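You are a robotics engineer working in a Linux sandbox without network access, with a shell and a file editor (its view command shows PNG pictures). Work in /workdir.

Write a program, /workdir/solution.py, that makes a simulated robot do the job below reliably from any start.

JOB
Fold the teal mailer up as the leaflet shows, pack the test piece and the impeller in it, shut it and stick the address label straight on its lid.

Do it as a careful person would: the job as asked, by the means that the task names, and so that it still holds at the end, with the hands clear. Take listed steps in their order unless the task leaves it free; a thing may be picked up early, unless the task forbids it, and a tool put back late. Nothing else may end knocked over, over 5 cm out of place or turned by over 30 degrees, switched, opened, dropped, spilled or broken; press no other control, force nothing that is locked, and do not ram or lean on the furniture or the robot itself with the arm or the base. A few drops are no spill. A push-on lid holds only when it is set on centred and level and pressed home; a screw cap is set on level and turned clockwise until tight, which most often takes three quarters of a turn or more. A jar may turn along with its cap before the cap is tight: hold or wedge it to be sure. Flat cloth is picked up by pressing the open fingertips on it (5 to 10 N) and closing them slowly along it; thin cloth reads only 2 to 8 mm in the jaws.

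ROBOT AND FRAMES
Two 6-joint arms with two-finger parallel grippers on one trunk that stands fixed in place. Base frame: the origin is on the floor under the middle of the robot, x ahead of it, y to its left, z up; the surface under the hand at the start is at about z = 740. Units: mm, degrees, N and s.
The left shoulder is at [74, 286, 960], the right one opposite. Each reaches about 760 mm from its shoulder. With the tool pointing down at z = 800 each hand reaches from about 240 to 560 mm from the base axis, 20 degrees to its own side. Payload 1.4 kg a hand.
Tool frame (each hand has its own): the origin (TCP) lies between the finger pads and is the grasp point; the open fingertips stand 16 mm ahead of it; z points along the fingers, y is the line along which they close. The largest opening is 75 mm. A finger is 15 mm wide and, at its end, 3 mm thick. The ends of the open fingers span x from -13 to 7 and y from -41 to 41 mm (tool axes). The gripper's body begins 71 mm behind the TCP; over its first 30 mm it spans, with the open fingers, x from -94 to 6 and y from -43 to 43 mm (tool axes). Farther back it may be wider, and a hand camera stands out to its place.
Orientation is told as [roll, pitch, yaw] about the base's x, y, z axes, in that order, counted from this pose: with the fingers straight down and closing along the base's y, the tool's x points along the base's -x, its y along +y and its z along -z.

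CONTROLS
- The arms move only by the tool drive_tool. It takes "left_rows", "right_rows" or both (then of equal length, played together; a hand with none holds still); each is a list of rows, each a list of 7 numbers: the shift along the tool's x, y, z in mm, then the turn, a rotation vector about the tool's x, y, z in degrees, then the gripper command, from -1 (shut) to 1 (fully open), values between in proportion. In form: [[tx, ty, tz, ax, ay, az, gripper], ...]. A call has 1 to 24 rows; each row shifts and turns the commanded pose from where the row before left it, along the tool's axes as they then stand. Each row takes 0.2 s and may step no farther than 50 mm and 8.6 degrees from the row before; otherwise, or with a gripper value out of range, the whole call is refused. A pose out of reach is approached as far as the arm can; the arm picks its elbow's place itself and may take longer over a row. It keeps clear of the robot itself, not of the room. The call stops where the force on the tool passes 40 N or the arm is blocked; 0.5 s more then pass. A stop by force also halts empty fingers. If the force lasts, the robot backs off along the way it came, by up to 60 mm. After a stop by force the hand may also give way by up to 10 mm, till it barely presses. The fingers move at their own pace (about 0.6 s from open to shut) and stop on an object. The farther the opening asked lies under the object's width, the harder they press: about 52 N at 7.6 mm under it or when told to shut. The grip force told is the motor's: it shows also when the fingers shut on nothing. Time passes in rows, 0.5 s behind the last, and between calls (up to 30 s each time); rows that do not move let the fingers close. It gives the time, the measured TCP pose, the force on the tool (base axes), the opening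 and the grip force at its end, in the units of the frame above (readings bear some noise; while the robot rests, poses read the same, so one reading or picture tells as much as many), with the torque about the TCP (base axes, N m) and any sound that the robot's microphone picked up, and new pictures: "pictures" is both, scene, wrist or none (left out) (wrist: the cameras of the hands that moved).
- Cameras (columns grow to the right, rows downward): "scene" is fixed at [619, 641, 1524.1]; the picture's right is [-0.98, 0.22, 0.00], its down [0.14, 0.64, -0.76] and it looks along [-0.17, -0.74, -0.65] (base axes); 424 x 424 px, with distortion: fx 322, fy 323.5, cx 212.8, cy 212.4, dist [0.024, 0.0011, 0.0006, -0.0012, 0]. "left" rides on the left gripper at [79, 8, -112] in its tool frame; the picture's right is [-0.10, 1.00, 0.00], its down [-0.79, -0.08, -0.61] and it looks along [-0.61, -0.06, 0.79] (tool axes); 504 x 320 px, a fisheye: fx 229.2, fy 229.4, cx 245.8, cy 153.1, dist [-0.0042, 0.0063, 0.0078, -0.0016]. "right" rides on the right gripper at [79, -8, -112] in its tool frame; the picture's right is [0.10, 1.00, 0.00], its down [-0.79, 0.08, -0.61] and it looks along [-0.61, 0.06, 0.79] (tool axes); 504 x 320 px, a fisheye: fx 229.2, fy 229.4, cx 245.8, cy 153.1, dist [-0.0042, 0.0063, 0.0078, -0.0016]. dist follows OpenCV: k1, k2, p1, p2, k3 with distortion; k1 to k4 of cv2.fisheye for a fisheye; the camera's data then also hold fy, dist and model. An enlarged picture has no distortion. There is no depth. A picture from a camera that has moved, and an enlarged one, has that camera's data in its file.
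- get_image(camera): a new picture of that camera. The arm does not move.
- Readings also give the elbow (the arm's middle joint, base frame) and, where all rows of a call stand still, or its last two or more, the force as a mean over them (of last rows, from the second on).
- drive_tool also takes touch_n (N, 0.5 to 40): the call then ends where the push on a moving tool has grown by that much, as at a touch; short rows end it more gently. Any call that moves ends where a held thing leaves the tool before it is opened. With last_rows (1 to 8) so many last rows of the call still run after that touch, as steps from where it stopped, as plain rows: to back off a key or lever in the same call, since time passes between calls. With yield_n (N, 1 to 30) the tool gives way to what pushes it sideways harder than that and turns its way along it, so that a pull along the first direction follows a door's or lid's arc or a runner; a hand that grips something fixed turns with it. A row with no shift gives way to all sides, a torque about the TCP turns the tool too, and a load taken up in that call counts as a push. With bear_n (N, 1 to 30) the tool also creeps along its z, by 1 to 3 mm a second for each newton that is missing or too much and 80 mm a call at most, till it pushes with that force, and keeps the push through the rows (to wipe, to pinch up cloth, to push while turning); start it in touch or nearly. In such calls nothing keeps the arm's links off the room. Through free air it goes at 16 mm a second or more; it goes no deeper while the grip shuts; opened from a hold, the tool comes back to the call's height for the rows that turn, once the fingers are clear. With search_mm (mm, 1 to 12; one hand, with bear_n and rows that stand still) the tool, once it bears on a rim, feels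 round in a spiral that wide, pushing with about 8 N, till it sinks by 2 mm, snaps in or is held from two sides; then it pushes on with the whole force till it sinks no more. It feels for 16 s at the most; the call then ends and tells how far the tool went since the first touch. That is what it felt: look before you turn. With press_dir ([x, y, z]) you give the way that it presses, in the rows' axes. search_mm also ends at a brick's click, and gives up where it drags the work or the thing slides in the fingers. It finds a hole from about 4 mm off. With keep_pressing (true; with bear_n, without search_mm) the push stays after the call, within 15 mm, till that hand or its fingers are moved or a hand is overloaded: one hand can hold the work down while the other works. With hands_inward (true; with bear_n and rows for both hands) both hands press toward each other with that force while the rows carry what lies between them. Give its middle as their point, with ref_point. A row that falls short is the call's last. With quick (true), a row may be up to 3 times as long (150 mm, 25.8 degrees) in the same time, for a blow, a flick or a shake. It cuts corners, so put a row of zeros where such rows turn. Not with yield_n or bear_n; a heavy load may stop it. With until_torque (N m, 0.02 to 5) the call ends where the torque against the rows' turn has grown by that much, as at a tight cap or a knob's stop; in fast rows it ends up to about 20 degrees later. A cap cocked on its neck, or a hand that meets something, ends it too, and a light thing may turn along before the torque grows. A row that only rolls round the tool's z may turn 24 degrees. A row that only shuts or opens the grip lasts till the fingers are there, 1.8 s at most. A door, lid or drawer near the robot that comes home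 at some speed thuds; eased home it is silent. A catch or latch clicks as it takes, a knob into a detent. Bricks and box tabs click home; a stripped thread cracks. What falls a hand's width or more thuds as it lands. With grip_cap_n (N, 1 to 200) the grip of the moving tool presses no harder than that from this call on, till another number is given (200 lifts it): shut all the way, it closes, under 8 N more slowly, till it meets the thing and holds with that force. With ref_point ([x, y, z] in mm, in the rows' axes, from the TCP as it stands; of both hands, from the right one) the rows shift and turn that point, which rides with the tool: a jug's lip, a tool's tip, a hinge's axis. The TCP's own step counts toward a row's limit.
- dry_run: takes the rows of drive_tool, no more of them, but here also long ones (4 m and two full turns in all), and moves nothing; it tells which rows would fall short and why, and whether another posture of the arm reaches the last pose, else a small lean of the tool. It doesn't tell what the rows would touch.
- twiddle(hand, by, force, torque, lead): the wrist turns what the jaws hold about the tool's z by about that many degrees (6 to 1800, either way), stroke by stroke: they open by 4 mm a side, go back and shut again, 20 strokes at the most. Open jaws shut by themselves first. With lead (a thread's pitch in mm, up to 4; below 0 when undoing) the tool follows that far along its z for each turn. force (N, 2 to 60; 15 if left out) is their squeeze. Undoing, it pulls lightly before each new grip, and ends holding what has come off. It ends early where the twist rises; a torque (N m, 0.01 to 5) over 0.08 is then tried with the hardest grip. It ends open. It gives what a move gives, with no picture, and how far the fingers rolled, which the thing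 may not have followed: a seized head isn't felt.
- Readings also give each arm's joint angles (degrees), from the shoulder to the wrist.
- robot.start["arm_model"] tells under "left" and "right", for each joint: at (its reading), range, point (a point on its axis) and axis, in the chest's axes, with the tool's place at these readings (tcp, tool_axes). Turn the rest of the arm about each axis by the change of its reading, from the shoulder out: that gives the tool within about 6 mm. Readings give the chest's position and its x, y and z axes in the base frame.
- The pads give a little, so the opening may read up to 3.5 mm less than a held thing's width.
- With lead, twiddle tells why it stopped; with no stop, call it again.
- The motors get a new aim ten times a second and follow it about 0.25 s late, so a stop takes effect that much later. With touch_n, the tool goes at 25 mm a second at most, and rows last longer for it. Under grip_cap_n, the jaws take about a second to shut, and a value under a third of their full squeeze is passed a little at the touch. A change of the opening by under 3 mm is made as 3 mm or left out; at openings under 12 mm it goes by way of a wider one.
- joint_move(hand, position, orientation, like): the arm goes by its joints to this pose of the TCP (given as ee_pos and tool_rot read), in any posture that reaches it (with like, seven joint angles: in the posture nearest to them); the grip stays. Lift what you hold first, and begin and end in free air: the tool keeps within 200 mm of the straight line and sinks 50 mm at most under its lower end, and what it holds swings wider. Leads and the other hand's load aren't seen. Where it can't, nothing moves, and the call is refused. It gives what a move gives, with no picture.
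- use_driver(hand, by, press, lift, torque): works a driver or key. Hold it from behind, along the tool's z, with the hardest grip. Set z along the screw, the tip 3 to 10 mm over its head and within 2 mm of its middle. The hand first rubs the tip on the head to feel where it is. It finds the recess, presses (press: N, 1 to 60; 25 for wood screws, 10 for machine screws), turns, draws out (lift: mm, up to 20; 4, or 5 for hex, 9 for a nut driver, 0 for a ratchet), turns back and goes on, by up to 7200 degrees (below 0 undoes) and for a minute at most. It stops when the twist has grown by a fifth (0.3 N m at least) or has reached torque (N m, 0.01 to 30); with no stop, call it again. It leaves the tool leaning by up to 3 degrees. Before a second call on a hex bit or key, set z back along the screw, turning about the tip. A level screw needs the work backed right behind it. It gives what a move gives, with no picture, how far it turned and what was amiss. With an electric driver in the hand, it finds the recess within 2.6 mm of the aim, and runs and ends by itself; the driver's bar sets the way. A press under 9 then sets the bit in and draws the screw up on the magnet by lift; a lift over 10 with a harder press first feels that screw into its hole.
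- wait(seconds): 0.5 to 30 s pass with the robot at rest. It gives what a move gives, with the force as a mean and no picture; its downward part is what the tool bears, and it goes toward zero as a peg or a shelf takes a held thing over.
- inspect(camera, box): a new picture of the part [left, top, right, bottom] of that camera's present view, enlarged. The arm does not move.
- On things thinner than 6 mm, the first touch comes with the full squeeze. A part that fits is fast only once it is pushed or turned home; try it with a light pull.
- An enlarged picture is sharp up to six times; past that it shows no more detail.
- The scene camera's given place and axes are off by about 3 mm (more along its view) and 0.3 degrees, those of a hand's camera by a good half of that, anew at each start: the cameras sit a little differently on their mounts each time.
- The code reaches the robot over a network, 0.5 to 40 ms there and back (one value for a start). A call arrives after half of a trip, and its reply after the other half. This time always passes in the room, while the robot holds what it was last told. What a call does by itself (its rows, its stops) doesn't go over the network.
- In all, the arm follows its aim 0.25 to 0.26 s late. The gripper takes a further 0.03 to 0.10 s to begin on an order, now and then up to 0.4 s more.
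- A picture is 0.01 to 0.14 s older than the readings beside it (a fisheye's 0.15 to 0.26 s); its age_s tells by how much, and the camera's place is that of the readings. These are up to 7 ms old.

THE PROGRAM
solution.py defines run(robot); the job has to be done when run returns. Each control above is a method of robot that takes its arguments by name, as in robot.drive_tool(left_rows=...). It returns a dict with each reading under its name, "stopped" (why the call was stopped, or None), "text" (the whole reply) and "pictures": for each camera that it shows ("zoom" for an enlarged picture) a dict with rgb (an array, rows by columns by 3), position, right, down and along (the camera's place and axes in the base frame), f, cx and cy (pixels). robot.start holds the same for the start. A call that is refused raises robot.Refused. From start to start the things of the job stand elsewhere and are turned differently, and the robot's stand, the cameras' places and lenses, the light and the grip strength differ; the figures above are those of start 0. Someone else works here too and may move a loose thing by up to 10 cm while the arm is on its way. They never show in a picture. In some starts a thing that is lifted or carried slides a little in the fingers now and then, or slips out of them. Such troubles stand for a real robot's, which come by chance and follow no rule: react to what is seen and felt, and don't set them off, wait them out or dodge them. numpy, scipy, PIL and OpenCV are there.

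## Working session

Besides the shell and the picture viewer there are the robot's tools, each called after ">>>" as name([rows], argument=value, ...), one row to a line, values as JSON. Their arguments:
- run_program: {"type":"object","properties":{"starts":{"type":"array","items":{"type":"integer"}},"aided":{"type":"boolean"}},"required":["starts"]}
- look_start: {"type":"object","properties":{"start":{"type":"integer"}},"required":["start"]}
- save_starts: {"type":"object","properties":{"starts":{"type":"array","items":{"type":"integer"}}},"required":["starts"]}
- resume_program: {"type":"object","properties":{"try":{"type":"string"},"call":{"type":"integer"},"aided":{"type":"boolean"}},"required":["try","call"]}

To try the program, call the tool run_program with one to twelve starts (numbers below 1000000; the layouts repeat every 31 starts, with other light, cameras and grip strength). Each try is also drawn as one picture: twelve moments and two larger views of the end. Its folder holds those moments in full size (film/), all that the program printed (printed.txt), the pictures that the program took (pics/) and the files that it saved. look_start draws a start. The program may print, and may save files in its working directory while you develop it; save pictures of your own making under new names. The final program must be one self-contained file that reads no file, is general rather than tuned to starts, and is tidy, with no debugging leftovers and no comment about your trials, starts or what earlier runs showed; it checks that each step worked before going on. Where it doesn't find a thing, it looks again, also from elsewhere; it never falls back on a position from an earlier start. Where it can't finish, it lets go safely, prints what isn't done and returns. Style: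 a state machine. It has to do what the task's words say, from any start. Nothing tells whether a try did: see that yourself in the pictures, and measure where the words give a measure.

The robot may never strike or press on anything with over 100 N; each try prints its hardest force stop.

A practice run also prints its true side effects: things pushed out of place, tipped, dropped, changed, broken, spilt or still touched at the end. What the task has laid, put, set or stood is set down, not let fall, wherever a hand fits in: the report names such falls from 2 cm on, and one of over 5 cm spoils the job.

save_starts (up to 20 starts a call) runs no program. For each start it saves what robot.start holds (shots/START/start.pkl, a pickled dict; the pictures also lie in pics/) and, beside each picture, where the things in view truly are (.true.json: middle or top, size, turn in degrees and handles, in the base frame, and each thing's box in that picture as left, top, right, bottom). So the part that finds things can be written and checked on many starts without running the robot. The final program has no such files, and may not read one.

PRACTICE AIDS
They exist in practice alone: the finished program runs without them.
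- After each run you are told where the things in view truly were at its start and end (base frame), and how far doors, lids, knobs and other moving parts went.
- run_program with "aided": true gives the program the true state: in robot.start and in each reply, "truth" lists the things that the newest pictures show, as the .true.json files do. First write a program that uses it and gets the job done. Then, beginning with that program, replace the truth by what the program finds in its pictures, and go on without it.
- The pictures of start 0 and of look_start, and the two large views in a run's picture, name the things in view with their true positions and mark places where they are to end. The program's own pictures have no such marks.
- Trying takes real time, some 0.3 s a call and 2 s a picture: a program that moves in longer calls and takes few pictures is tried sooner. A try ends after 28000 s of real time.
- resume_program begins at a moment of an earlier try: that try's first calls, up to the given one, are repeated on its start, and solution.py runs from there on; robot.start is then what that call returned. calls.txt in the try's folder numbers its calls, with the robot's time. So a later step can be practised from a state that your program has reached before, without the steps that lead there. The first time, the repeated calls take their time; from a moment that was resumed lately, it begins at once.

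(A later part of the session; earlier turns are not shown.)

>>> run_program(starts=[157,159,161,162,164,170,173,176,177,179,182,184], aided=true)

```text
start 157: the program ran to its end; ended at 928 s after 453 calls; force stops 0; side effects: none; picture: runs/106_start157/film.png
truly, at the start (base frame, mm): teal mailer middle [382.0, -26.0, 741.0], turned -119.0 degrees; test piece middle [329.0, 259.0, 749.0], turned -117.0 degrees; teal mailer inside top [385.0, -28.0, 743.0], turned -119.0 degrees; impeller middle [252.0, 141.0, 749.0], turned 166.0 degrees; address label middle [278.0, -428.0, 815.0], turned -115.0 degrees; teal mailer right wall top middle [303.0, -165.0, 741.0], turned to 0.0 degrees (shut 90.0, open 0.0); teal mailer left front ear middle [362.0, 117.0, 741.0], turned to -0.0 degrees (shut 90.0, open 0.0); teal mailer right outer wall middle [320.0, -135.0, 741.0], turned to -0.0 degrees (shut 90.0, open 0.0); teal mailer right back ear middle [401.0, -169.0, 741.0], turned to 0.0 degrees (shut 90.0, open 0.0); teal mailer right inner wall middle [287.0, -195.0, 741.0], turned to 0.0 degrees (shut 90.0, open 0.0); teal mailer front wall middle [305.0, 17.0, 741.0], turned to 0.0 degrees (shut 90.0, open 0.0); teal mailer left outer wall middle [443.0, 83.0, 741.0], turned to -0.0 degrees (shut 90.0, open 0.0); teal mailer right front ear middle [250.0, -84.0, 741.0], turned to -0.0 degrees (shut 90.0, open 0.0); teal mailer right lid wing middle [483.0, -203.0, 741.0], turned to 0.0 degrees (shut 90.0, open 0.0); teal mailer left wall top middle [460.0, 113.0, 741.0], turned to 0.0 degrees (shut 90.0, open 0.0); teal mailer back wall middle [459.0, -69.0, 741.0], turned to -0.0 degrees (shut 90.0, open 0.0)
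truly, at the end (base frame, mm): address label middle [476.0, 44.0, 804.0], turned -57.0 degrees; label feeder middle [312.0, -444.0, 777.0], turned -115.0 degrees; teal mailer left wall top middle [412.0, 136.0, 805.0], turned to 80.1 degrees (shut 90.0, open 0.0); teal mailer left outer wall middle [411.0, 139.0, 773.0], turned to 89.6 degrees (shut 90.0, open 0.0); teal mailer left inner wall middle [415.0, 133.0, 775.0], turned to 99.1 degrees (shut 90.0, open 0.0); teal mailer left lid wing middle [421.0, 126.0, 780.0], turned to 102.6 degrees (shut 90.0, open 0.0); teal mailer lid middle [464.0, 62.0, 802.0], turned to 91.5 degrees (shut 90.0, open 0.0); teal mailer back wall middle [509.0, 93.0, 773.0], turned to 90.9 degrees (shut 90.0, open 0.0); teal mailer tuck flap middle [419.0, 31.0, 772.0], turned to 88.1 degrees (shut 90.0, open 0.0); teal mailer front wall middle [416.0, 30.0, 773.0], turned to 89.4 degrees (shut 90.0, open 0.0)
truly, parts that move: teal mailer right wall top turns from 90 (shut) to 0 (open) degrees: 0 at the start, 0 to 83.6 on the way, 80.8 at the end; teal mailer left front ear turns from 90 (shut) to 0 (open) degrees: -0 at the start, -0 to 172 on the way, 89.5 at the end; teal mailer right outer wall turns from 90 (shut) to 0 (open) degrees: -0 at the start, -0 to 90.5 on the way, 89.7 at the end; teal mailer right back ear turns from 90 (shut) to 0 (open) degrees: 0 at the start, -52.2 to 172 on the way, 90 at the end; teal mailer right inner wall turns from 90 (shut) to 0 (open) degrees: 0 at the start, 0 to 108.4 on the way, 98.5 at the end; teal mailer front wall turns from 90 (shut) to 0 (open) degrees: 0 at the start, 0 to 95 on the way, 89.4 at the end; teal mailer left outer wall turns from 90 (shut) to 0 (open) degrees: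 -0 at the start, -0 to 90.4 on the way, 89.6 at the end; teal mailer right front ear turns from 90 (shut) to 0 (open) degrees: -0 at the start, -0 to 170.9 on the way, 90 at the end

start 159: the program ran to its end; ended at 1123 s after 546 calls; force stops 0; side effects: none; picture: runs/106_start159/film.png
truly, at the start (base frame, mm): teal mailer middle [378.0, -60.0, 741.0], turned -115.0 degrees; test piece middle [211.0, 80.0, 749.0], turned -151.0 degrees; teal mailer inside top [382.0, -62.0, 743.0], turned -115.0 degrees; impeller middle [397.0, 356.0, 749.0], turned 45.0 degrees; address label middle [232.0, -335.0, 815.0], turned -112.0 degrees; teal mailer left front ear middle [349.0, 81.0, 741.0], turned to -0.0 degrees (shut 90.0, open 0.0); teal mailer front wall middle [299.0, -23.0, 741.0], turned to 0.0 degrees (shut 90.0, open 0.0); teal mailer right outer wall middle [325.0, -173.0, 741.0], turned to -0.0 degrees (shut 90.0, open 0.0); teal mailer left outer wall middle [432.0, 53.0, 741.0], turned to -0.0 degrees (shut 90.0, open 0.0); teal mailer right wall top middle [310.0, -205.0, 741.0], turned to 0.0 degrees (shut 90.0, open 0.0); teal mailer left wall top middle [447.0, 84.0, 741.0], turned to 0.0 degrees (shut 90.0, open 0.0); teal mailer right front ear middle [251.0, -127.0, 741.0], turned to -0.0 degrees (shut 90.0, open 0.0); teal mailer right inner wall middle [295.0, -236.0, 741.0], turned to 0.0 degrees (shut 90.0, open 0.0); teal mailer left inner wall middle [462.0, 115.0, 741.0], turned to 0.0 degrees (shut 90.0, open 0.0); teal mailer right back ear middle [407.0, -201.0, 741.0], turned to 0.0 degrees (shut 90.0, open 0.0); label feeder middle [267.0, -349.0, 777.0], turned -112.0 degrees
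truly, at the end (base frame, mm): address label middle [233.0, -335.0, 815.0], turned -111.0 degrees; label feeder middle [267.0, -349.0, 777.0], turned -112.0 degrees
truly, parts that move: teal mailer left front ear turns from 90 (shut) to 0 (open) degrees: -0 at the start, -0 to 172 on the way, 89.9 at the end; teal mailer front wall turns from 90 (shut) to 0 (open) degrees: 0 at the start, 0 to 95.2 on the way, 89.4 at the end; teal mailer right outer wall turns from 90 (shut) to 0 (open) degrees: -0 at the start, -0 to 90.5 on the way, 89.6 at the end; teal mailer left outer wall turns from 90 (shut) to 0 (open) degrees: -0 at the start, -0 to 90 on the way, 89.7 at the end; teal mailer right wall top turns from 90 (shut) to 0 (open) degrees: 0 at the start, 0 to 82.6 on the way, 82.2 at the end; teal mailer left wall top turns from 90 (shut) to 0 (open) degrees: 0 at the start, 0 to 80.1 on the way, 80.1 at the end; teal mailer right front ear turns from 90 (shut) to 0 (open) degrees: -0 at the start, -0 to 170.1 on the way, 90 at the end; teal mailer right inner wall turns from 90 (shut) to 0 (open) degrees: 0 at the start, 0 to 106.1 on the way, 97.1 at the end
Trying to pack the impeller: the impeller is not in the jaws
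Trying to peel the label off: row 5 (row 5: the arm would meet the robot's body; short by 12.0 mm and 0.0 degrees)
Trying to peel the label off: row 5 (row 5: the arm would meet the robot's body; short by 11.0 mm and 0.0 degrees)
Trying to bring the label over the lid: the label is not in the jaws
Trying to peel the label off: row 5 (row 5: the arm would meet the robot's body; short by 10.0 mm and 0.0 degrees)
Trying to peel the label off: row 4 (row 4: the arm would meet the robot's body; short by 7.0 mm and 0.0 degrees)
Trying to peel the label off: row 4 (row 4: the arm would meet the robot's body; short by 5.0 mm and 0.0 degrees)
Trying to peel the label off: row 4 (row 4: the arm would meet the robot's body; short by 5.0 mm and 0.0 degrees)
Not done: peel the label off, bring the label over the lid, lay the label on the lid, press the label on straight

start 161: the program ran to its end; ended at 1004 s after 483 calls; force stops 0; side effects: none; picture: runs/106_start161/film.png
truly, at the start (base frame, mm): teal mailer middle [414.0, 79.0, 741.0], turned -43.0 degrees; test piece middle [307.0, 343.0, 749.0], turned 15.0 degrees; teal mailer inside top [416.0, 82.0, 743.0], turned -43.0 degrees; impeller middle [420.0, 390.0, 749.0], turned 79.0 degrees; address label middle [406.0, -194.0, 815.0], turned -106.0 degrees; teal mailer front wall middle [354.0, 14.0, 741.0], turned to 0.0 degrees (shut 90.0, open 0.0); teal mailer left inner wall middle [271.0, 210.0, 741.0], turned to 0.0 degrees (shut 90.0, open 0.0); teal mailer left wall top middle [296.0, 187.0, 741.0], turned to -0.0 degrees (shut 90.0, open 0.0); teal mailer left back ear middle [387.0, 220.0, 741.0], turned to 0.0 degrees (shut 90.0, open 0.0); teal mailer left front ear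 middle [270.0, 93.0, 741.0], turned to -0.0 degrees (shut 90.0, open 0.0); teal mailer left outer wall middle [321.0, 163.0, 741.0], turned to -0.0 degrees (shut 90.0, open 0.0); teal mailer left lid wing middle [454.0, 279.0, 741.0], turned to 0.0 degrees (shut 90.0, open 0.0); teal mailer right front ear middle [440.0, -63.0, 741.0], turned to -0.0 degrees (shut 90.0, open 0.0); label feeder middle [442.0, -204.0, 777.0], turned -106.0 degrees; teal mailer back wall middle [473.0, 144.0, 741.0], turned to -0.0 degrees (shut 90.0, open 0.0); teal mailer right outer wall middle [506.0, -6.0, 741.0], turned to -0.0 degrees (shut 90.0, open 0.0)
truly, at the end (base frame, mm): address label middle [481.0, 109.0, 804.0], turned -55.0 degrees; label feeder middle [442.0, -204.0, 777.0], turned -106.0 degrees; teal mailer left wall top middle [409.0, 201.0, 805.0], turned to 80.8 degrees (shut 90.0, open 0.0); teal mailer left outer wall middle [407.0, 204.0, 773.0], turned to 89.6 degrees (shut 90.0, open 0.0)
truly, parts that move: teal mailer front wall turns from 90 (shut) to 0 (open) degrees: 0 at the start, 0 to 94.5 on the way, 89.4 at the end; teal mailer left inner wall turns from 90 (shut) to 0 (open) degrees: 0 at the start, 0 to 109.3 on the way, 98.5 at the end; teal mailer left wall top turns from 90 (shut) to 0 (open) degrees: -0 at the start, -0 to 81 on the way, 80.8 at the end; teal mailer left back ear turns from 90 (shut) to 0 (open) degrees: 0 at the start, -50 to 172 on the way, 89.9 at the end; teal mailer left front ear turns from 90 (shut) to 0 (open) degrees: -0 at the start, -0 to 166.5 on the way, 89.7 at the end; teal mailer left outer wall turns from 90 (shut) to 0 (open) degrees: -0 at the start, -0 to 90.4 on the way, 89.6 at the end; teal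 mailer left lid wing turns from 90 (shut) to 0 (open) degrees: 0 at the start, -0.5 to 172 on the way, 102.7 at the end; teal mailer right front ear turns from 90 (shut) to 0 (open) degrees: -0 at the start, -0 to 170.9 on the way, 89.9 at the end
Trying to pack the impeller: the impeller is not in the jaws

start 162: the program ran to its end; ended at 990 s after 476 calls; force stops 0; side effects: none; picture: runs/106_start162/film.png
truly, at the start (base frame, mm): teal mailer middle [459.0, -43.0, 741.0], turned -77.0 degrees; test piece middle [604.0, 314.0, 749.0], turned -102.0 degrees; teal mailer inside top [463.0, -42.0, 743.0], turned -77.0 degrees; impeller middle [442.0, 275.0, 749.0], turned -38.0 degrees; address label middle [572.0, -258.0, 815.0], turned -99.0 degrees; teal mailer front wall middle [374.0, -62.0, 741.0], turned to 0.0 degrees (shut 90.0, open 0.0); teal mailer right front ear middle [401.0, -174.0, 741.0], turned to -0.0 degrees (shut 90.0, open 0.0); teal mailer left front ear middle [349.0, 50.0, 741.0], turned to -0.0 degrees (shut 90.0, open 0.0); teal mailer right outer wall middle [487.0, -164.0, 741.0], turned to -0.0 degrees (shut 90.0, open 0.0); teal mailer right wall top middle [495.0, -198.0, 741.0], turned to 0.0 degrees (shut 90.0, open 0.0); teal mailer right inner wall middle [503.0, -232.0, 741.0], turned to 0.0 degrees (shut 90.0, open 0.0); teal mailer left outer wall middle [431.0, 79.0, 741.0], turned to -0.0 degrees (shut 90.0, open 0.0); teal mailer back wall middle [545.0, -23.0, 741.0], turned to -0.0 degrees (shut 90.0, open 0.0); teal mailer left wall top middle [423.0, 113.0, 741.0], turned to 0.0 degrees (shut 90.0, open 0.0); teal mailer right back ear middle [569.0, -135.0, 741.0], turned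 to 0.0 degrees (shut 90.0, open 0.0); teal mailer left inner wall middle [415.0, 147.0, 741.0], turned to 0.0 degrees (shut 90.0, open 0.0)
truly, at the end (base frame, mm): address label middle [470.0, 62.0, 804.0], turned -58.0 degrees; teal mailer left wall top middle [407.0, 156.0, 805.0], turned to 80.3 degrees (shut 90.0, open 0.0); teal mailer left outer wall middle [405.0, 159.0, 773.0], turned to 89.7 degrees (shut 90.0, open 0.0); teal mailer left inner wall middle [409.0, 153.0, 775.0], turned to 98.9 degrees (shut 90.0, open 0.0); teal mailer left lid wing middle [416.0, 146.0, 780.0], turned to 102.7 degrees (shut 90.0, open 0.0); teal mailer lid middle [458.0, 82.0, 802.0], turned to 91.5 degrees (shut 90.0, open 0.0); teal mailer back wall middle [504.0, 113.0, 773.0], turned to 90.9 degrees (shut 90.0, open 0.0); teal mailer tuck flap middle [414.0, 51.0, 772.0], turned to 88.1 degrees (shut 90.0, open 0.0); teal mailer front wall middle [411.0, 49.0, 773.0], turned to 89.4 degrees (shut 90.0, open 0.0)
truly, parts that move: teal mailer front wall turns from 90 (shut) to 0 (open) degrees: 0 at the start, 0 to 95.8 on the way, 89.4 at the end; teal mailer right front ear turns from 90 (shut) to 0 (open) degrees: -0 at the start, -0 to 170.1 on the way, 89.9 at the end; teal mailer left front ear turns from 90 (shut) to 0 (open) degrees: -0 at the start, -0 to 172 on the way, 89.9 at the end; teal mailer right outer wall turns from 90 (shut) to 0 (open) degrees: -0 at the start, -0 to 90.5 on the way, 89.7 at the end; teal mailer right wall top turns from 90 (shut) to 0 (open) degrees: 0 at the start, 0 to 80.2 on the way, 79.5 at the end; teal mailer right inner wall turns from 90 (shut) to 0 (open) degrees: 0 at the start, 0 to 111.1 on the way, 99.8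 at the end; teal mailer left outer wall turns from 90 (shut) to 0 (open) degrees: -0 at the start, -0 to 90.4 on the way, 89.7 at the end; teal mailer back wall turns from 90 (shut) to 0 (open) degrees: -0 at the start, -0.1 to 153.8 on the way, 90.9 at the end

start 164: the program ran to its end; ended at 1353 s after 640 calls; force stops 0; side effects: none; picture: runs/106_start164/film.png
truly, at the start (base frame, mm): teal mailer middle [485.0, -149.0, 741.0], turned 20.0 degrees; test piece middle [357.0, 188.0, 749.0], turned -155.0 degrees; teal mailer inside top [484.0, -146.0, 743.0], turned 20.0 degrees; impeller middle [377.0, 332.0, 749.0], turned -85.0 degrees; address label middle [248.0, -429.0, 815.0], turned -93.0 degrees; label feeder middle [286.0, -431.0, 777.0], turned -93.0 degrees; teal mailer left lid wing middle [327.0, -21.0, 741.0], turned to 0.0 degrees (shut 90.0, open 0.0); teal mailer tuck flap middle [398.0, 92.0, 741.0], turned to -0.0 degrees (shut 90.0, open 0.0); teal mailer lid middle [426.0, 15.0, 741.0], turned to -0.0 degrees (shut 90.0, open 0.0); teal mailer left back ear middle [348.0, -107.0, 741.0], turned to 0.0 degrees (shut 90.0, open 0.0); teal mailer back wall middle [455.0, -66.0, 741.0], turned to -0.0 degrees (shut 90.0, open 0.0); teal mailer right lid wing middle [525.0, 51.0, 741.0], turned to 0.0 degrees (shut 90.0, open 0.0); teal mailer left front ear middle [407.0, -270.0, 741.0], turned to -0.0 degrees (shut 90.0, open 0.0); teal mailer left inner wall middle [303.0, -216.0, 741.0], turned to 0.0 degrees (shut 90.0, open 0.0); teal mailer left outer wall middle [368.0, -192.0, 741.0], turned to -0.0 degrees (shut 90.0, open 0.0); teal mailer left wall top middle [335.0, -204.0, 741.0], turned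 to 0.0 degrees (shut 90.0, open 0.0)
truly, at the end (base frame, mm): teal mailer middle [455.0, 66.0, 741.0], turned -82.0 degrees; test piece middle [546.0, 377.0, 749.0], turned -80.0 degrees; teal mailer inside top [459.0, 66.0, 743.0], turned -82.0 degrees; impeller middle [428.0, 437.0, 749.0], turned -95.0 degrees; address label middle [248.0, -429.0, 815.0], turned -93.0 degrees; label feeder middle [286.0, -431.0, 777.0], turned -93.0 degrees; teal mailer left inner wall middle [428.0, 257.0, 751.0], turned to 0.6 degrees (shut 90.0, open 0.0); teal mailer left lid wing middle [494.0, 177.0, 860.0], turned to -1.3 degrees (shut 90.0, open 0.0); teal mailer left wall top middle [433.0, 224.0, 747.0], turned to 0.6 degrees (shut 90.0, open 0.0); teal mailer left front ear middle [389.0, 145.0, 781.0], turned to 93.5 degrees (shut 90.0, open 0.0); teal mailer left outer wall middle [438.0, 189.0, 744.0], turned to 5.1 degrees (shut 90.0, open 0.0); teal mailer left back ear middle [473.0, 157.0, 771.0], turned to 94.4 degrees (shut 90.0, open 0.0); teal mailer tuck flap middle [506.0, 73.0, 942.0], turned to -0.6 degrees (shut 90.0, open 0.0); teal mailer lid middle [508.0, 73.0, 859.0], turned to 0.3 degrees (shut 90.0, open 0.0); teal mailer front wall middle [381.0, 55.0, 766.0], turned to 52.7 degrees (shut 90.0, open 0.0); teal mailer back wall middle [510.0, 73.0, 773.0], turned to 91.4 degrees (shut 90.0, open 0.0)
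truly, parts that move: teal mailer left lid wing turns from 90 (shut) to 0 (open) degrees: 0 at the start, -3.4 to 0.1 on the way, -1.3 at the end; teal mailer tuck flap turns from 90 (shut) to 0 (open) degrees: -0 at the start, -1.3 to 0.3 on the way, -0.6 at the end; teal mailer lid turns from 90 (shut) to 0 (open) degrees: -0 at the start, -5.8 to 0.4 on the way, 0.3 at the end; teal mailer left back ear turns from 90 (shut) to 0 (open) degrees: 0 at the start, -53.5 to 172 on the way, 94.4 at the end; teal mailer back wall turns from 90 (shut) to 0 (open) degrees: -0 at the start, -0 to 155.4 on the way, 91.4 at the end; teal mailer right lid wing turns from 90 (shut) to 0 (open) degrees: 0 at the start, 0 to 136.6 on the way, 77 at the end; teal mailer left front ear turns from 90 (shut) to 0 (open) degrees: -0 at the start, -0 to 172 on the way, 93.5 at the end; teal mailer left inner wall turns from 90 (shut) to 0 (open) degrees: 0 at the start, 0 to 1.3 on the way, 0.6 at the end
Trying to roll the right wall: the front or the back wall has sprung back
Trying to roll the right wall: the front or the back wall has sprung back
Trying to roll the right wall: the side has not come up
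Trying to turn the right ears in: the right ears do not stay in
Trying to turn the right ears in: the right ears do not stay in
Trying to turn the right ears in: the right ears do not stay in
Trying to turn the right ears in: the right ears do not stay in
Trying to turn the right ears in: the right ears do not stay in
Trying to turn the right ears in: the right ears do not stay in
Not done: turn the right ears in, roll the right wall, hold the right wall, roll the left wall, bring the mailer near, pack the test piece, pack the impeller, turn the wings in, turn the flap in, shut the lid, turn the mailer, peel the label off, bring the label over the lid, lay the label on the lid, press the label on straight

start 170: the program ran to its end; ended at 1016 s after 495 calls; force stops 0; side effects: none; picture: runs/106_start170/film.png
truly, at the start (base frame, mm): teal mailer middle [460.0, -123.0, 741.0], turned -38.0 degrees; test piece middle [482.0, 264.0, 749.0], turned 80.0 degrees; teal mailer inside top [462.0, -119.0, 743.0], turned -38.0 degrees; impeller middle [512.0, 163.0, 749.0], turned 98.0 degrees; address label middle [538.0, -399.0, 815.0], turned -53.0 degrees; teal mailer front wall middle [406.0, -192.0, 741.0], turned to 0.0 degrees (shut 90.0, open 0.0); teal mailer right front ear middle [498.0, -261.0, 741.0], turned to -0.0 degrees (shut 90.0, open 0.0); teal mailer left front ear middle [316.0, -121.0, 741.0], turned to -0.0 degrees (shut 90.0, open 0.0); teal mailer right outer wall middle [559.0, -199.0, 741.0], turned to -0.0 degrees (shut 90.0, open 0.0); teal mailer left outer wall middle [361.0, -46.0, 741.0], turned to -0.0 degrees (shut 90.0, open 0.0); label feeder middle [568.0, -376.0, 777.0], turned -53.0 degrees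; teal mailer right wall top middle [586.0, -220.0, 741.0], turned to 0.0 degrees (shut 90.0, open 0.0); teal mailer left wall top middle [333.0, -25.0, 741.0], turned to 0.0 degrees (shut 90.0, open 0.0); teal mailer back wall middle [514.0, -53.0, 741.0], turned to -0.0 degrees (shut 90.0, open 0.0); teal mailer right inner wall middle [613.0, -241.0, 741.0], turned to 0.0 degrees (shut 90.0, open 0.0); teal mailer left inner wall middle [306.0, -4.0, 741.0], turned to 0.0 degrees (shut 90.0, open 0.0)
truly, at the end (base frame, mm): address label middle [476.0, 46.0, 804.0], turned -58.0 degrees; label feeder middle [568.0, -376.0, 777.0], turned -53.0 degrees
truly, parts that move: teal mailer front wall turns from 90 (shut) to 0 (open) degrees: 0 at the start, 0 to 95.7 on the way, 89.4 at the end; teal mailer right front ear turns from 90 (shut) to 0 (open) degrees: -0 at the start, -0 to 169 on the way, 89.7 at the end; teal mailer left front ear turns from 90 (shut) to 0 (open) degrees: -0 at the start, -0 to 171.9 on the way, 89.7 at the end; teal mailer right outer wall turns from 90 (shut) to 0 (open) degrees: -0 at the start, -0 to 90.5 on the way, 89.6 at the end; teal mailer left outer wall turns from 90 (shut) to 0 (open) degrees: -0 at the start, -0 to 90.4 on the way, 89.6 at the end; teal mailer right wall top turns from 90 (shut) to 0 (open) degrees: 0 at the start, 0 to 82.7 on the way, 81.7 at the end; teal mailer left wall top turns from 90 (shut) to 0 (open) degrees: 0 at the start, 0 to 82.6 on the way, 81.4 at the end; teal mailer back wall turns from 90 (shut) to 0 (open) degrees: -0 at the start, -0 to 152.1 on the way, 91 at the end

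start 173: the program ran to its end; ended at 997 s after 492 calls; force stops 0; side effects: none; picture: runs/106_start173/film.png
truly, at the start (base frame, mm): teal mailer middle [467.0, 9.0, 741.0], turned -121.0 degrees; test piece middle [477.0, 294.0, 749.0], turned -13.0 degrees; teal mailer inside top [471.0, 7.0, 743.0], turned -121.0 degrees; impeller middle [593.0, 306.0, 749.0], turned -142.0 degrees; address label middle [421.0, -374.0, 815.0], turned -121.0 degrees; teal mailer right inner wall middle [367.0, -157.0, 741.0], turned to 0.0 degrees (shut 90.0, open 0.0); teal mailer right wall top middle [385.0, -128.0, 741.0], turned to 0.0 degrees (shut 90.0, open 0.0); teal mailer right front ear middle [334.0, -45.0, 741.0], turned to -0.0 degrees (shut 90.0, open 0.0); teal mailer right outer wall middle [403.0, -98.0, 741.0], turned to -0.0 degrees (shut 90.0, open 0.0); teal mailer left front ear middle [453.0, 152.0, 741.0], turned to -0.0 degrees (shut 90.0, open 0.0); teal mailer front wall middle [392.0, 54.0, 741.0], turned to 0.0 degrees (shut 90.0, open 0.0); teal mailer right back ear middle [482.0, -134.0, 741.0], turned to 0.0 degrees (shut 90.0, open 0.0); teal mailer left outer wall middle [532.0, 116.0, 741.0], turned to -0.0 degrees (shut 90.0, open 0.0); teal mailer left wall top middle [550.0, 146.0, 741.0], turned to 0.0 degrees (shut 90.0, open 0.0); teal mailer left inner wall middle [568.0, 175.0, 741.0], turned to 0.0 degrees (shut 90.0, open 0.0); teal mailer back wall middle [543.0, -37.0, 741.0], turned to -0.0 degrees (shut 90.0, open 0.0)
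truly, at the end (base frame, mm): address label middle [477.0, 43.0, 804.0], turned -59.0 degrees; teal mailer left wall top middle [417.0, 139.0, 805.0], turned to 79.7 degrees (shut 90.0, open 0.0); teal mailer left outer wall middle [415.0, 142.0, 773.0], turned to 89.7 degrees (shut 90.0, open 0.0); teal mailer left inner wall middle [419.0, 136.0, 775.0], turned to 99.6 degrees (shut 90.0, open 0.0); label feeder middle [454.0, -393.0, 777.0], turned -121.0 degrees; teal mailer left lid wing middle [425.0, 128.0, 780.0], turned to 102.7 degrees (shut 90.0, open 0.0); teal mailer lid middle [466.0, 63.0, 802.0], turned to 91.4 degrees (shut 90.0, open 0.0); teal mailer back wall middle [513.0, 93.0, 773.0], turned to 91.0 degrees (shut 90.0, open 0.0); teal mailer tuck flap middle [420.0, 34.0, 772.0], turned to 88.1 degrees (shut 90.0, open 0.0); teal mailer front wall middle [418.0, 32.0, 773.0], turned to 89.4 degrees (shut 90.0, open 0.0)
truly, parts that move: teal mailer right inner wall turns from 90 (shut) to 0 (open) degrees: 0 at the start, 0 to 109.6 on the way, 96.5 at the end; teal mailer right wall top turns from 90 (shut) to 0 (open) degrees: 0 at the start, 0 to 84.1 on the way, 82.8 at the end; teal mailer right front ear turns from 90 (shut) to 0 (open) degrees: -0 at the start, -0 to 170.3 on the way, 89.7 at the end; teal mailer right outer wall turns from 90 (shut) to 0 (open) degrees: -0 at the start, -0 to 90.6 on the way, 89.6 at the end; teal mailer left front ear turns from 90 (shut) to 0 (open) degrees: -0 at the start, -0 to 172 on the way, 89.9 at the end; teal mailer front wall turns from 90 (shut) to 0 (open) degrees: 0 at the start, 0 to 95.1 on the way, 89.4 at the end; teal mailer right back ear turns from 90 (shut) to 0 (open) degrees: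 0 at the start, -70 to 172 on the way, 89.8 at the end; teal mailer left outer wall turns from 90 (shut) to 0 (open) degrees: -0 at the start, -0 to 90.4 on the way, 89.7 at the end
Trying to move the parts out of the way: the impeller is not in the jaws

start 176: the program ran to its end; ended at 986 s after 468 calls; force stops 0; side effects: none; picture: runs/106_start176/film.png
truly, at the start (base frame, mm): teal mailer middle [445.0, -101.0, 741.0], turned -98.0 degrees; test piece middle [354.0, 201.0, 749.0], turned 148.0 degrees; teal mailer inside top [449.0, -101.0, 743.0], turned -98.0 degrees; impeller middle [533.0, 251.0, 749.0], turned 12.0 degrees; address label middle [444.0, -471.0, 815.0], turned -59.0 degrees; teal mailer right front ear middle [344.0, -203.0, 741.0], turned to -0.0 degrees (shut 90.0, open 0.0); teal mailer right outer wall middle [428.0, -224.0, 741.0], turned to -0.0 degrees (shut 90.0, open 0.0); teal mailer right wall top middle [423.0, -259.0, 741.0], turned to 0.0 degrees (shut 90.0, open 0.0); teal mailer front wall middle [358.0, -89.0, 741.0], turned to 0.0 degrees (shut 90.0, open 0.0); teal mailer left front ear middle [375.0, 25.0, 741.0], turned to -0.0 degrees (shut 90.0, open 0.0); teal mailer right inner wall middle [418.0, -293.0, 741.0], turned to 0.0 degrees (shut 90.0, open 0.0); teal mailer right back ear middle [515.0, -226.0, 741.0], turned to 0.0 degrees (shut 90.0, open 0.0); teal mailer left outer wall middle [463.0, 23.0, 741.0], turned to -0.0 degrees (shut 90.0, open 0.0); teal mailer back wall middle [533.0, -113.0, 741.0], turned to -0.0 degrees (shut 90.0, open 0.0); teal mailer left wall top middle [467.0, 58.0, 741.0], turned to 0.0 degrees (shut 90.0, open 0.0); teal mailer left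 inner wall middle [472.0, 92.0, 741.0], turned to 0.0 degrees (shut 90.0, open 0.0)
truly, at the end (base frame, mm): teal mailer middle [470.0, 57.0, 741.0], turned -56.0 degrees; address label middle [483.0, 40.0, 804.0], turned -57.0 degrees; teal mailer left wall top middle [420.0, 131.0, 805.0], turned to 80.3 degrees (shut 90.0, open 0.0); label feeder middle [476.0, -451.0, 777.0], turned -59.0 degrees; teal mailer left outer wall middle [418.0, 134.0, 773.0], turned to 89.7 degrees (shut 90.0, open 0.0); teal mailer left inner wall middle [422.0, 128.0, 775.0], turned to 99.0 degrees (shut 90.0, open 0.0); teal mailer left lid wing middle [428.0, 121.0, 780.0], turned to 102.7 degrees (shut 90.0, open 0.0); teal mailer lid middle [471.0, 57.0, 802.0], turned to 91.4 degrees (shut 90.0, open 0.0); teal mailer back wall middle [517.0, 88.0, 773.0], turned to 91.0 degrees (shut 90.0, open 0.0); teal mailer tuck flap middle [426.0, 27.0, 772.0], turned to 88.1 degrees (shut 90.0, open 0.0); teal mailer front wall middle [423.0, 25.0, 773.0], turned to 89.4 degrees (shut 90.0, open 0.0)
truly, parts that move: teal mailer right front ear turns from 90 (shut) to 0 (open) degrees: -0 at the start, -0 to 170.2 on the way, 89.8 at the end; teal mailer right outer wall turns from 90 (shut) to 0 (open) degrees: -0 at the start, -0 to 90.6 on the way, 89.7 at the end; teal mailer right wall top turns from 90 (shut) to 0 (open) degrees: 0 at the start, 0 to 81.8 on the way, 79.5 at the end; teal mailer front wall turns from 90 (shut) to 0 (open) degrees: 0 at the start, 0 to 94.8 on the way, 89.4 at the end; teal mailer left front ear turns from 90 (shut) to 0 (open) degrees: -0 at the start, -0 to 172 on the way, 89.8 at the end; teal mailer right inner wall turns from 90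 (shut) to 0 (open) degrees: 0 at the start, 0 to 110.3 on the way, 99.8 at the end; teal mailer right back ear turns from 90 (shut) to 0 (open) degrees: 0 at the start, -39.3 to 172 on the way, 89.9 at the end; teal mailer left outer wall turns from 90 (shut) to 0 (open) degrees: -0 at the start, -0 to 90.4 on the way, 89.7 at the end
Trying to move the parts out of the way: the impeller is not in the jaws

start 177: the program ran to its end; ended at 983 s after 487 calls; force stops 0; side effects: none; picture: runs/106_start177/film.png
truly, at the start (base frame, mm): teal mailer middle [433.0, -12.0, 741.0], turned -180.0 degrees; test piece middle [264.0, 212.0, 749.0], turned 80.0 degrees; teal mailer inside top [433.0, -16.0, 743.0], turned -180.0 degrees; impeller middle [492.0, 318.0, 749.0], turned -51.0 degrees; address label middle [363.0, -390.0, 815.0], turned -90.0 degrees; teal mailer right front ear middle [318.0, 74.0, 741.0], turned to -0.0 degrees (shut 90.0, open 0.0); teal mailer right lid wing middle [328.0, -187.0, 741.0], turned to 0.0 degrees (shut 90.0, open 0.0); teal mailer right back ear middle [318.0, -99.0, 741.0], turned to 0.0 degrees (shut 90.0, open 0.0); teal mailer front wall middle [433.0, 76.0, 741.0], turned to 0.0 degrees (shut 90.0, open 0.0); teal mailer lid middle [433.0, -187.0, 741.0], turned to -0.0 degrees (shut 90.0, open 0.0); teal mailer back wall middle [433.0, -100.0, 741.0], turned to -0.0 degrees (shut 90.0, open 0.0); teal mailer right outer wall middle [308.0, -12.0, 741.0], turned to -0.0 degrees (shut 90.0, open 0.0); teal mailer right wall top middle [273.0, -12.0, 741.0], turned to 0.0 degrees (shut 90.0, open 0.0); teal mailer right inner wall middle [239.0, -12.0, 741.0], turned to 0.0 degrees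 (shut 90.0, open 0.0); teal mailer tuck flap middle [433.0, -269.0, 741.0], turned to -0.0 degrees (shut 90.0, open 0.0); label feeder middle [401.0, -390.0, 777.0], turned -90.0 degrees
truly, at the end (base frame, mm): address label middle [472.0, 35.0, 804.0], turned -58.0 degrees; label feeder middle [401.0, -390.0, 777.0], turned -90.0 degrees; teal mailer left wall top middle [414.0, 131.0, 805.0], turned to 80.8 degrees (shut 90.0, open 0.0); teal mailer left outer wall middle [412.0, 133.0, 773.0], turned to 89.6 degrees (shut 90.0, open 0.0); teal mailer left inner wall middle [416.0, 127.0, 775.0], turned to 98.5 degrees (shut 90.0, open 0.0); teal mailer left lid wing middle [422.0, 120.0, 780.0], turned to 102.7 degrees (shut 90.0, open 0.0); teal mailer lid middle [462.0, 55.0, 802.0], turned to 91.4 degrees (shut 90.0, open 0.0); teal mailer back wall middle [509.0, 84.0, 773.0], turned to 91.0 degrees (shut 90.0, open 0.0); teal mailer tuck flap middle [416.0, 26.0, 772.0], turned to 88.1 degrees (shut 90.0, open 0.0); teal mailer front wall middle [414.0, 24.0, 773.0], turned to 89.4 degrees (shut 90.0, open 0.0)
truly, parts that move: teal mailer right front ear turns from 90 (shut) to 0 (open) degrees: -0 at the start, -0 to 171 on the way, 89.9 at the end; teal mailer right lid wing turns from 90 (shut) to 0 (open) degrees: 0 at the start, 0 to 172 on the way, 103.1 at the end; teal mailer right back ear turns from 90 (shut) to 0 (open) degrees: 0 at the start, -27.8 to 172 on the way, 90 at the end; teal mailer front wall turns from 90 (shut) to 0 (open) degrees: 0 at the start, 0 to 94.8 on the way, 89.4 at the end; teal mailer lid turns from 90 (shut) to 0 (open) degrees: -0 at the start, -2 to 91.5 on the way, 91.4 at the end; teal mailer back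 wall turns from 90 (shut) to 0 (open) degrees: -0 at the start, -0 to 148.4 on the way, 91 at the end; teal mailer right outer wall turns from 90 (shut) to 0 (open) degrees: -0 at the start, -0 to 90.5 on the way, 89.6 at the end; teal mailer right wall top turns from 90 (shut) to 0 (open) degrees: 0 at the start, 0 to 82 on the way, 81.2 at the end
Trying to move the parts out of the way: the impeller is no longer there

start 179: the program ran to its end; ended at 949 s after 465 calls; force stops 0; side effects: none; picture: runs/106_start179/film.png
truly, at the start (base frame, mm): teal mailer middle [429.0, -151.0, 741.0], turned -44.0 degrees; test piece middle [437.0, 186.0, 749.0], turned 166.0 degrees; teal mailer inside top [432.0, -148.0, 743.0], turned -44.0 degrees; impeller middle [559.0, 206.0, 749.0], turned -120.0 degrees; address label middle [328.0, -479.0, 815.0], turned -129.0 degrees; teal mailer front wall middle [368.0, -214.0, 741.0], turned to 0.0 degrees (shut 90.0, open 0.0); teal mailer left front ear middle [287.0, -133.0, 741.0], turned to -0.0 degrees (shut 90.0, open 0.0); teal mailer right front ear middle [452.0, -293.0, 741.0], turned to -0.0 degrees (shut 90.0, open 0.0); teal mailer left outer wall middle [340.0, -64.0, 741.0], turned to -0.0 degrees (shut 90.0, open 0.0); teal mailer left wall top middle [314.0, -40.0, 741.0], turned to 0.0 degrees (shut 90.0, open 0.0); teal mailer right outer wall middle [519.0, -238.0, 741.0], turned to -0.0 degrees (shut 90.0, open 0.0); teal mailer back wall middle [491.0, -87.0, 741.0], turned to -0.0 degrees (shut 90.0, open 0.0); teal mailer left inner wall middle [290.0, -16.0, 741.0], turned to 0.0 degrees (shut 90.0, open 0.0); teal mailer right wall top middle [544.0, -262.0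, 741.0], turned to 0.0 degrees (shut 90.0, open 0.0); teal mailer left back ear middle [407.0, -8.0, 741.0], turned to 0.0 degrees (shut 90.0, open 0.0); teal mailer right back ear middle [572.0, -168.0, 741.0], turned to 0.0 degrees (shut 90.0, open 0.0)
truly, at the end (base frame, mm): address label middle [478.0, 49.0, 804.0], turned -55.0 degrees; label feeder middle [358.0, -503.0, 777.0], turned -129.0 degrees
truly, parts that move: teal mailer front wall turns from 90 (shut) to 0 (open) degrees: 0 at the start, 0 to 95.3 on the way, 89.4 at the end; teal mailer left front ear turns from 90 (shut) to 0 (open) degrees: -0 at the start, -0 to 172 on the way, 89.8 at the end; teal mailer right front ear turns from 90 (shut) to 0 (open) degrees: -0 at the start, -0 to 169.8 on the way, 89.7 at the end; teal mailer left outer wall turns from 90 (shut) to 0 (open) degrees: -0 at the start, -0 to 90.4 on the way, 89.6 at the end; teal mailer left wall top turns from 90 (shut) to 0 (open) degrees: 0 at the start, 0 to 83.4 on the way, 80.5 at the end; teal mailer right outer wall turns from 90 (shut) to 0 (open) degrees: -0 at the start, -0 to 90.5 on the way, 89.6 at the end; teal mailer back wall turns from 90 (shut) to 0 (open) degrees: -0 at the start, -0 to 149.1 on the way, 91 at the end; teal mailer left inner wall turns from 90 (shut) to 0 (open) degrees: 0 at the start, 0 to 109.3 on the way, 98.8 at the end
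Trying to move the parts out of the way: the test piece is not in the jaws

start 182: the program ran to its end; ended at 1035 s after 504 calls; force stops 1, the hardest at 40 N; side effects: none; picture: runs/106_start182/film.png
truly, at the start (base frame, mm): teal mailer middle [442.0, 0.0, 741.0], turned -81.0 degrees; test piece middle [318.0, 324.0, 749.0], turned 45.0 degrees; teal mailer inside top [446.0, 1.0, 743.0], turned -81.0 degrees; impeller middle [357.0, 427.0, 749.0], turned 162.0 degrees; address label middle [530.0, -287.0, 815.0], turned -92.0 degrees; teal mailer left inner wall middle [410.0, 192.0, 741.0], turned to 0.0 degrees (shut 90.0, open 0.0); teal mailer left wall top middle [416.0, 158.0, 741.0], turned to 0.0 degrees (shut 90.0, open 0.0); teal mailer left front ear middle [338.0, 100.0, 741.0], turned to -0.0 degrees (shut 90.0, open 0.0); teal mailer left outer wall middle [422.0, 124.0, 741.0], turned to -0.0 degrees (shut 90.0, open 0.0); teal mailer front wall middle [356.0, -14.0, 741.0], turned to 0.0 degrees (shut 90.0, open 0.0); teal mailer right front ear middle [376.0, -127.0, 741.0], turned to -0.0 degrees (shut 90.0, open 0.0); teal mailer left back ear middle [509.0, 128.0, 741.0], turned to 0.0 degrees (shut 90.0, open 0.0); teal mailer right outer wall middle [463.0, -123.0, 741.0], turned to -0.0 degrees (shut 90.0, open 0.0); teal mailer right wall top middle [468.0, -157.0, 741.0], turned to 0.0 degrees (shut 90.0, open 0.0); teal mailer right inner wall middle [474.0, -191.0, 741.0], turned to 0.0 degrees (shut 90.0, open 0.0); teal mailer left lid wing middle [597.0, 133.0, 741.0], turned to 0.0 degrees (shut 90.0, open 0.0)
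truly, at the end (base frame, mm): address label middle [479.0, 47.0, 804.0], turned -55.0 degrees; teal mailer left wall top middle [414.0, 137.0, 805.0], turned to 80.3 degrees (shut 90.0, open 0.0); label feeder middle [568.0, -288.0, 777.0], turned -92.0 degrees; teal mailer left outer wall middle [412.0, 140.0, 773.0], turned to 89.7 degrees (shut 90.0, open 0.0); teal mailer left inner wall middle [416.0, 134.0, 775.0], turned to 99.0 degrees (shut 90.0, open 0.0); teal mailer left lid wing middle [423.0, 127.0, 780.0], turned to 102.7 degrees (shut 90.0, open 0.0); teal mailer lid middle [467.0, 64.0, 802.0], turned to 91.5 degrees (shut 90.0, open 0.0); teal mailer back wall middle [512.0, 97.0, 773.0], turned to 90.9 degrees (shut 90.0, open 0.0); teal mailer front wall middle [421.0, 31.0, 773.0], turned to 89.4 degrees (shut 90.0, open 0.0)
truly, parts that move: teal mailer left inner wall turns from 90 (shut) to 0 (open) degrees: 0 at the start, 0 to 107.5 on the way, 99 at the end; teal mailer left wall top turns from 90 (shut) to 0 (open) degrees: 0 at the start, 0 to 85.3 on the way, 80.3 at the end; teal mailer left front ear turns from 90 (shut) to 0 (open) degrees: -0 at the start, -0 to 172 on the way, 90 at the end; teal mailer left outer wall turns from 90 (shut) to 0 (open) degrees: -0 at the start, -0 to 90.4 on the way, 89.7 at the end; teal mailer front wall turns from 90 (shut) to 0 (open) degrees: 0 at the start, 0 to 95.3 on the way, 89.4 at the end; teal mailer right front ear turns from 90 (shut) to 0 (open) degrees: -0 at the start, -0 to 170.9 on the way, 89.9 at the end; teal mailer left back ear turns from 90 (shut) to 0 (open) degrees: 0 at the start, -41.5 to 172 on the way, 90 at the end; teal mailer right outer wall turns from 90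 (shut) to 0 (open) degrees: -0 at the start, -0 to 90.5 on the way, 89.6 at the end
Trying to roll the right wall: stopped in row 3 (left hand): the force on the tool passed its limit at 40 N

start 184: the program ran to its end; ended at 895 s after 438 calls; force stops 1, the hardest at 40 N; side effects: none; picture: runs/106_start184/film.png
truly, at the start (base frame, mm): teal mailer middle [457.0, -7.0, 741.0], turned -140.0 degrees; test piece middle [401.0, 240.0, 749.0], turned 51.0 degrees; teal mailer inside top [460.0, -10.0, 743.0], turned -140.0 degrees; impeller middle [262.0, 139.0, 749.0], turned 80.0 degrees; address label middle [313.0, -268.0, 815.0], turned -112.0 degrees; teal mailer right inner wall middle [308.0, -131.0, 741.0], turned to 0.0 degrees (shut 90.0, open 0.0); teal mailer right wall top middle [334.0, -109.0, 741.0], turned to 0.0 degrees (shut 90.0, open 0.0); teal mailer right outer wall middle [361.0, -87.0, 741.0], turned to -0.0 degrees (shut 90.0, open 0.0); teal mailer right front ear middle [313.0, -14.0, 741.0], turned to -0.0 degrees (shut 90.0, open 0.0); label feeder middle [349.0, -283.0, 777.0], turned -112.0 degrees; teal mailer front wall middle [401.0, 60.0, 741.0], turned to 0.0 degrees (shut 90.0, open 0.0); teal mailer right back ear middle [424.0, -147.0, 741.0], turned to 0.0 degrees (shut 90.0, open 0.0); teal mailer left front ear middle [491.0, 133.0, 741.0], turned to -0.0 degrees (shut 90.0, open 0.0); teal mailer right lid wing middle [487.0, -209.0, 741.0], turned to 0.0 degrees (shut 90.0, open 0.0); teal mailer back wall middle [513.0, -75.0, 741.0], turned to -0.0 degrees (shut 90.0, open 0.0); teal mailer left outer wall middle [553.0, 72.0, 741.0], turned to -0.0 degrees (shut 90.0, open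 0.0)
truly, at the end (base frame, mm): address label middle [479.0, 48.0, 804.0], turned -58.0 degrees; label feeder middle [348.0, -283.0, 777.0], turned -112.0 degrees; teal mailer left wall top middle [415.0, 139.0, 805.0], turned to 80.2 degrees (shut 90.0, open 0.0); teal mailer left outer wall middle [413.0, 142.0, 773.0], turned to 89.7 degrees (shut 90.0, open 0.0); teal mailer left inner wall middle [417.0, 136.0, 775.0], turned to 99.0 degrees (shut 90.0, open 0.0); teal mailer left lid wing middle [423.0, 129.0, 780.0], turned to 102.8 degrees (shut 90.0, open 0.0); teal mailer lid middle [466.0, 64.0, 802.0], turned to 91.4 degrees (shut 90.0, open 0.0); teal mailer back wall middle [512.0, 95.0, 773.0], turned to 91.0 degrees (shut 90.0, open 0.0); teal mailer tuck flap middle [420.0, 34.0, 772.0], turned to 88.1 degrees (shut 90.0, open 0.0); teal mailer front wall middle [418.0, 33.0, 773.0], turned to 89.4 degrees (shut 90.0, open 0.0)
truly, parts that move: teal mailer right inner wall turns from 90 (shut) to 0 (open) degrees: 0 at the start, 0 to 110.2 on the way, 96.7 at the end; teal mailer right wall top turns from 90 (shut) to 0 (open) degrees: 0 at the start, 0 to 83.9 on the way, 82.5 at the end; teal mailer right outer wall turns from 90 (shut) to 0 (open) degrees: -0 at the start, -0 to 90.5 on the way, 89.6 at the end; teal mailer right front ear turns from 90 (shut) to 0 (open) degrees: -0 at the start, -0 to 169.8 on the way, 89.8 at the end; teal mailer front wall turns from 90 (shut) to 0 (open) degrees: 0 at the start, 0 to 94.8 on the way, 89.4 at the end; teal mailer right back ear turns from 90 (shut) to 0 (open) degrees: 0 at the start, -64.2 to 172 on the way, 90 at the end; teal mailer left front ear turns from 90 (shut) to 0 (open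) degrees: -0 at the start, -0 to 172 on the way, 89.8 at the end; teal mailer right lid wing turns from 90 (shut) to 0 (open) degrees: 0 at the start, 0 to 172 on the way, 103.2 at the end
```

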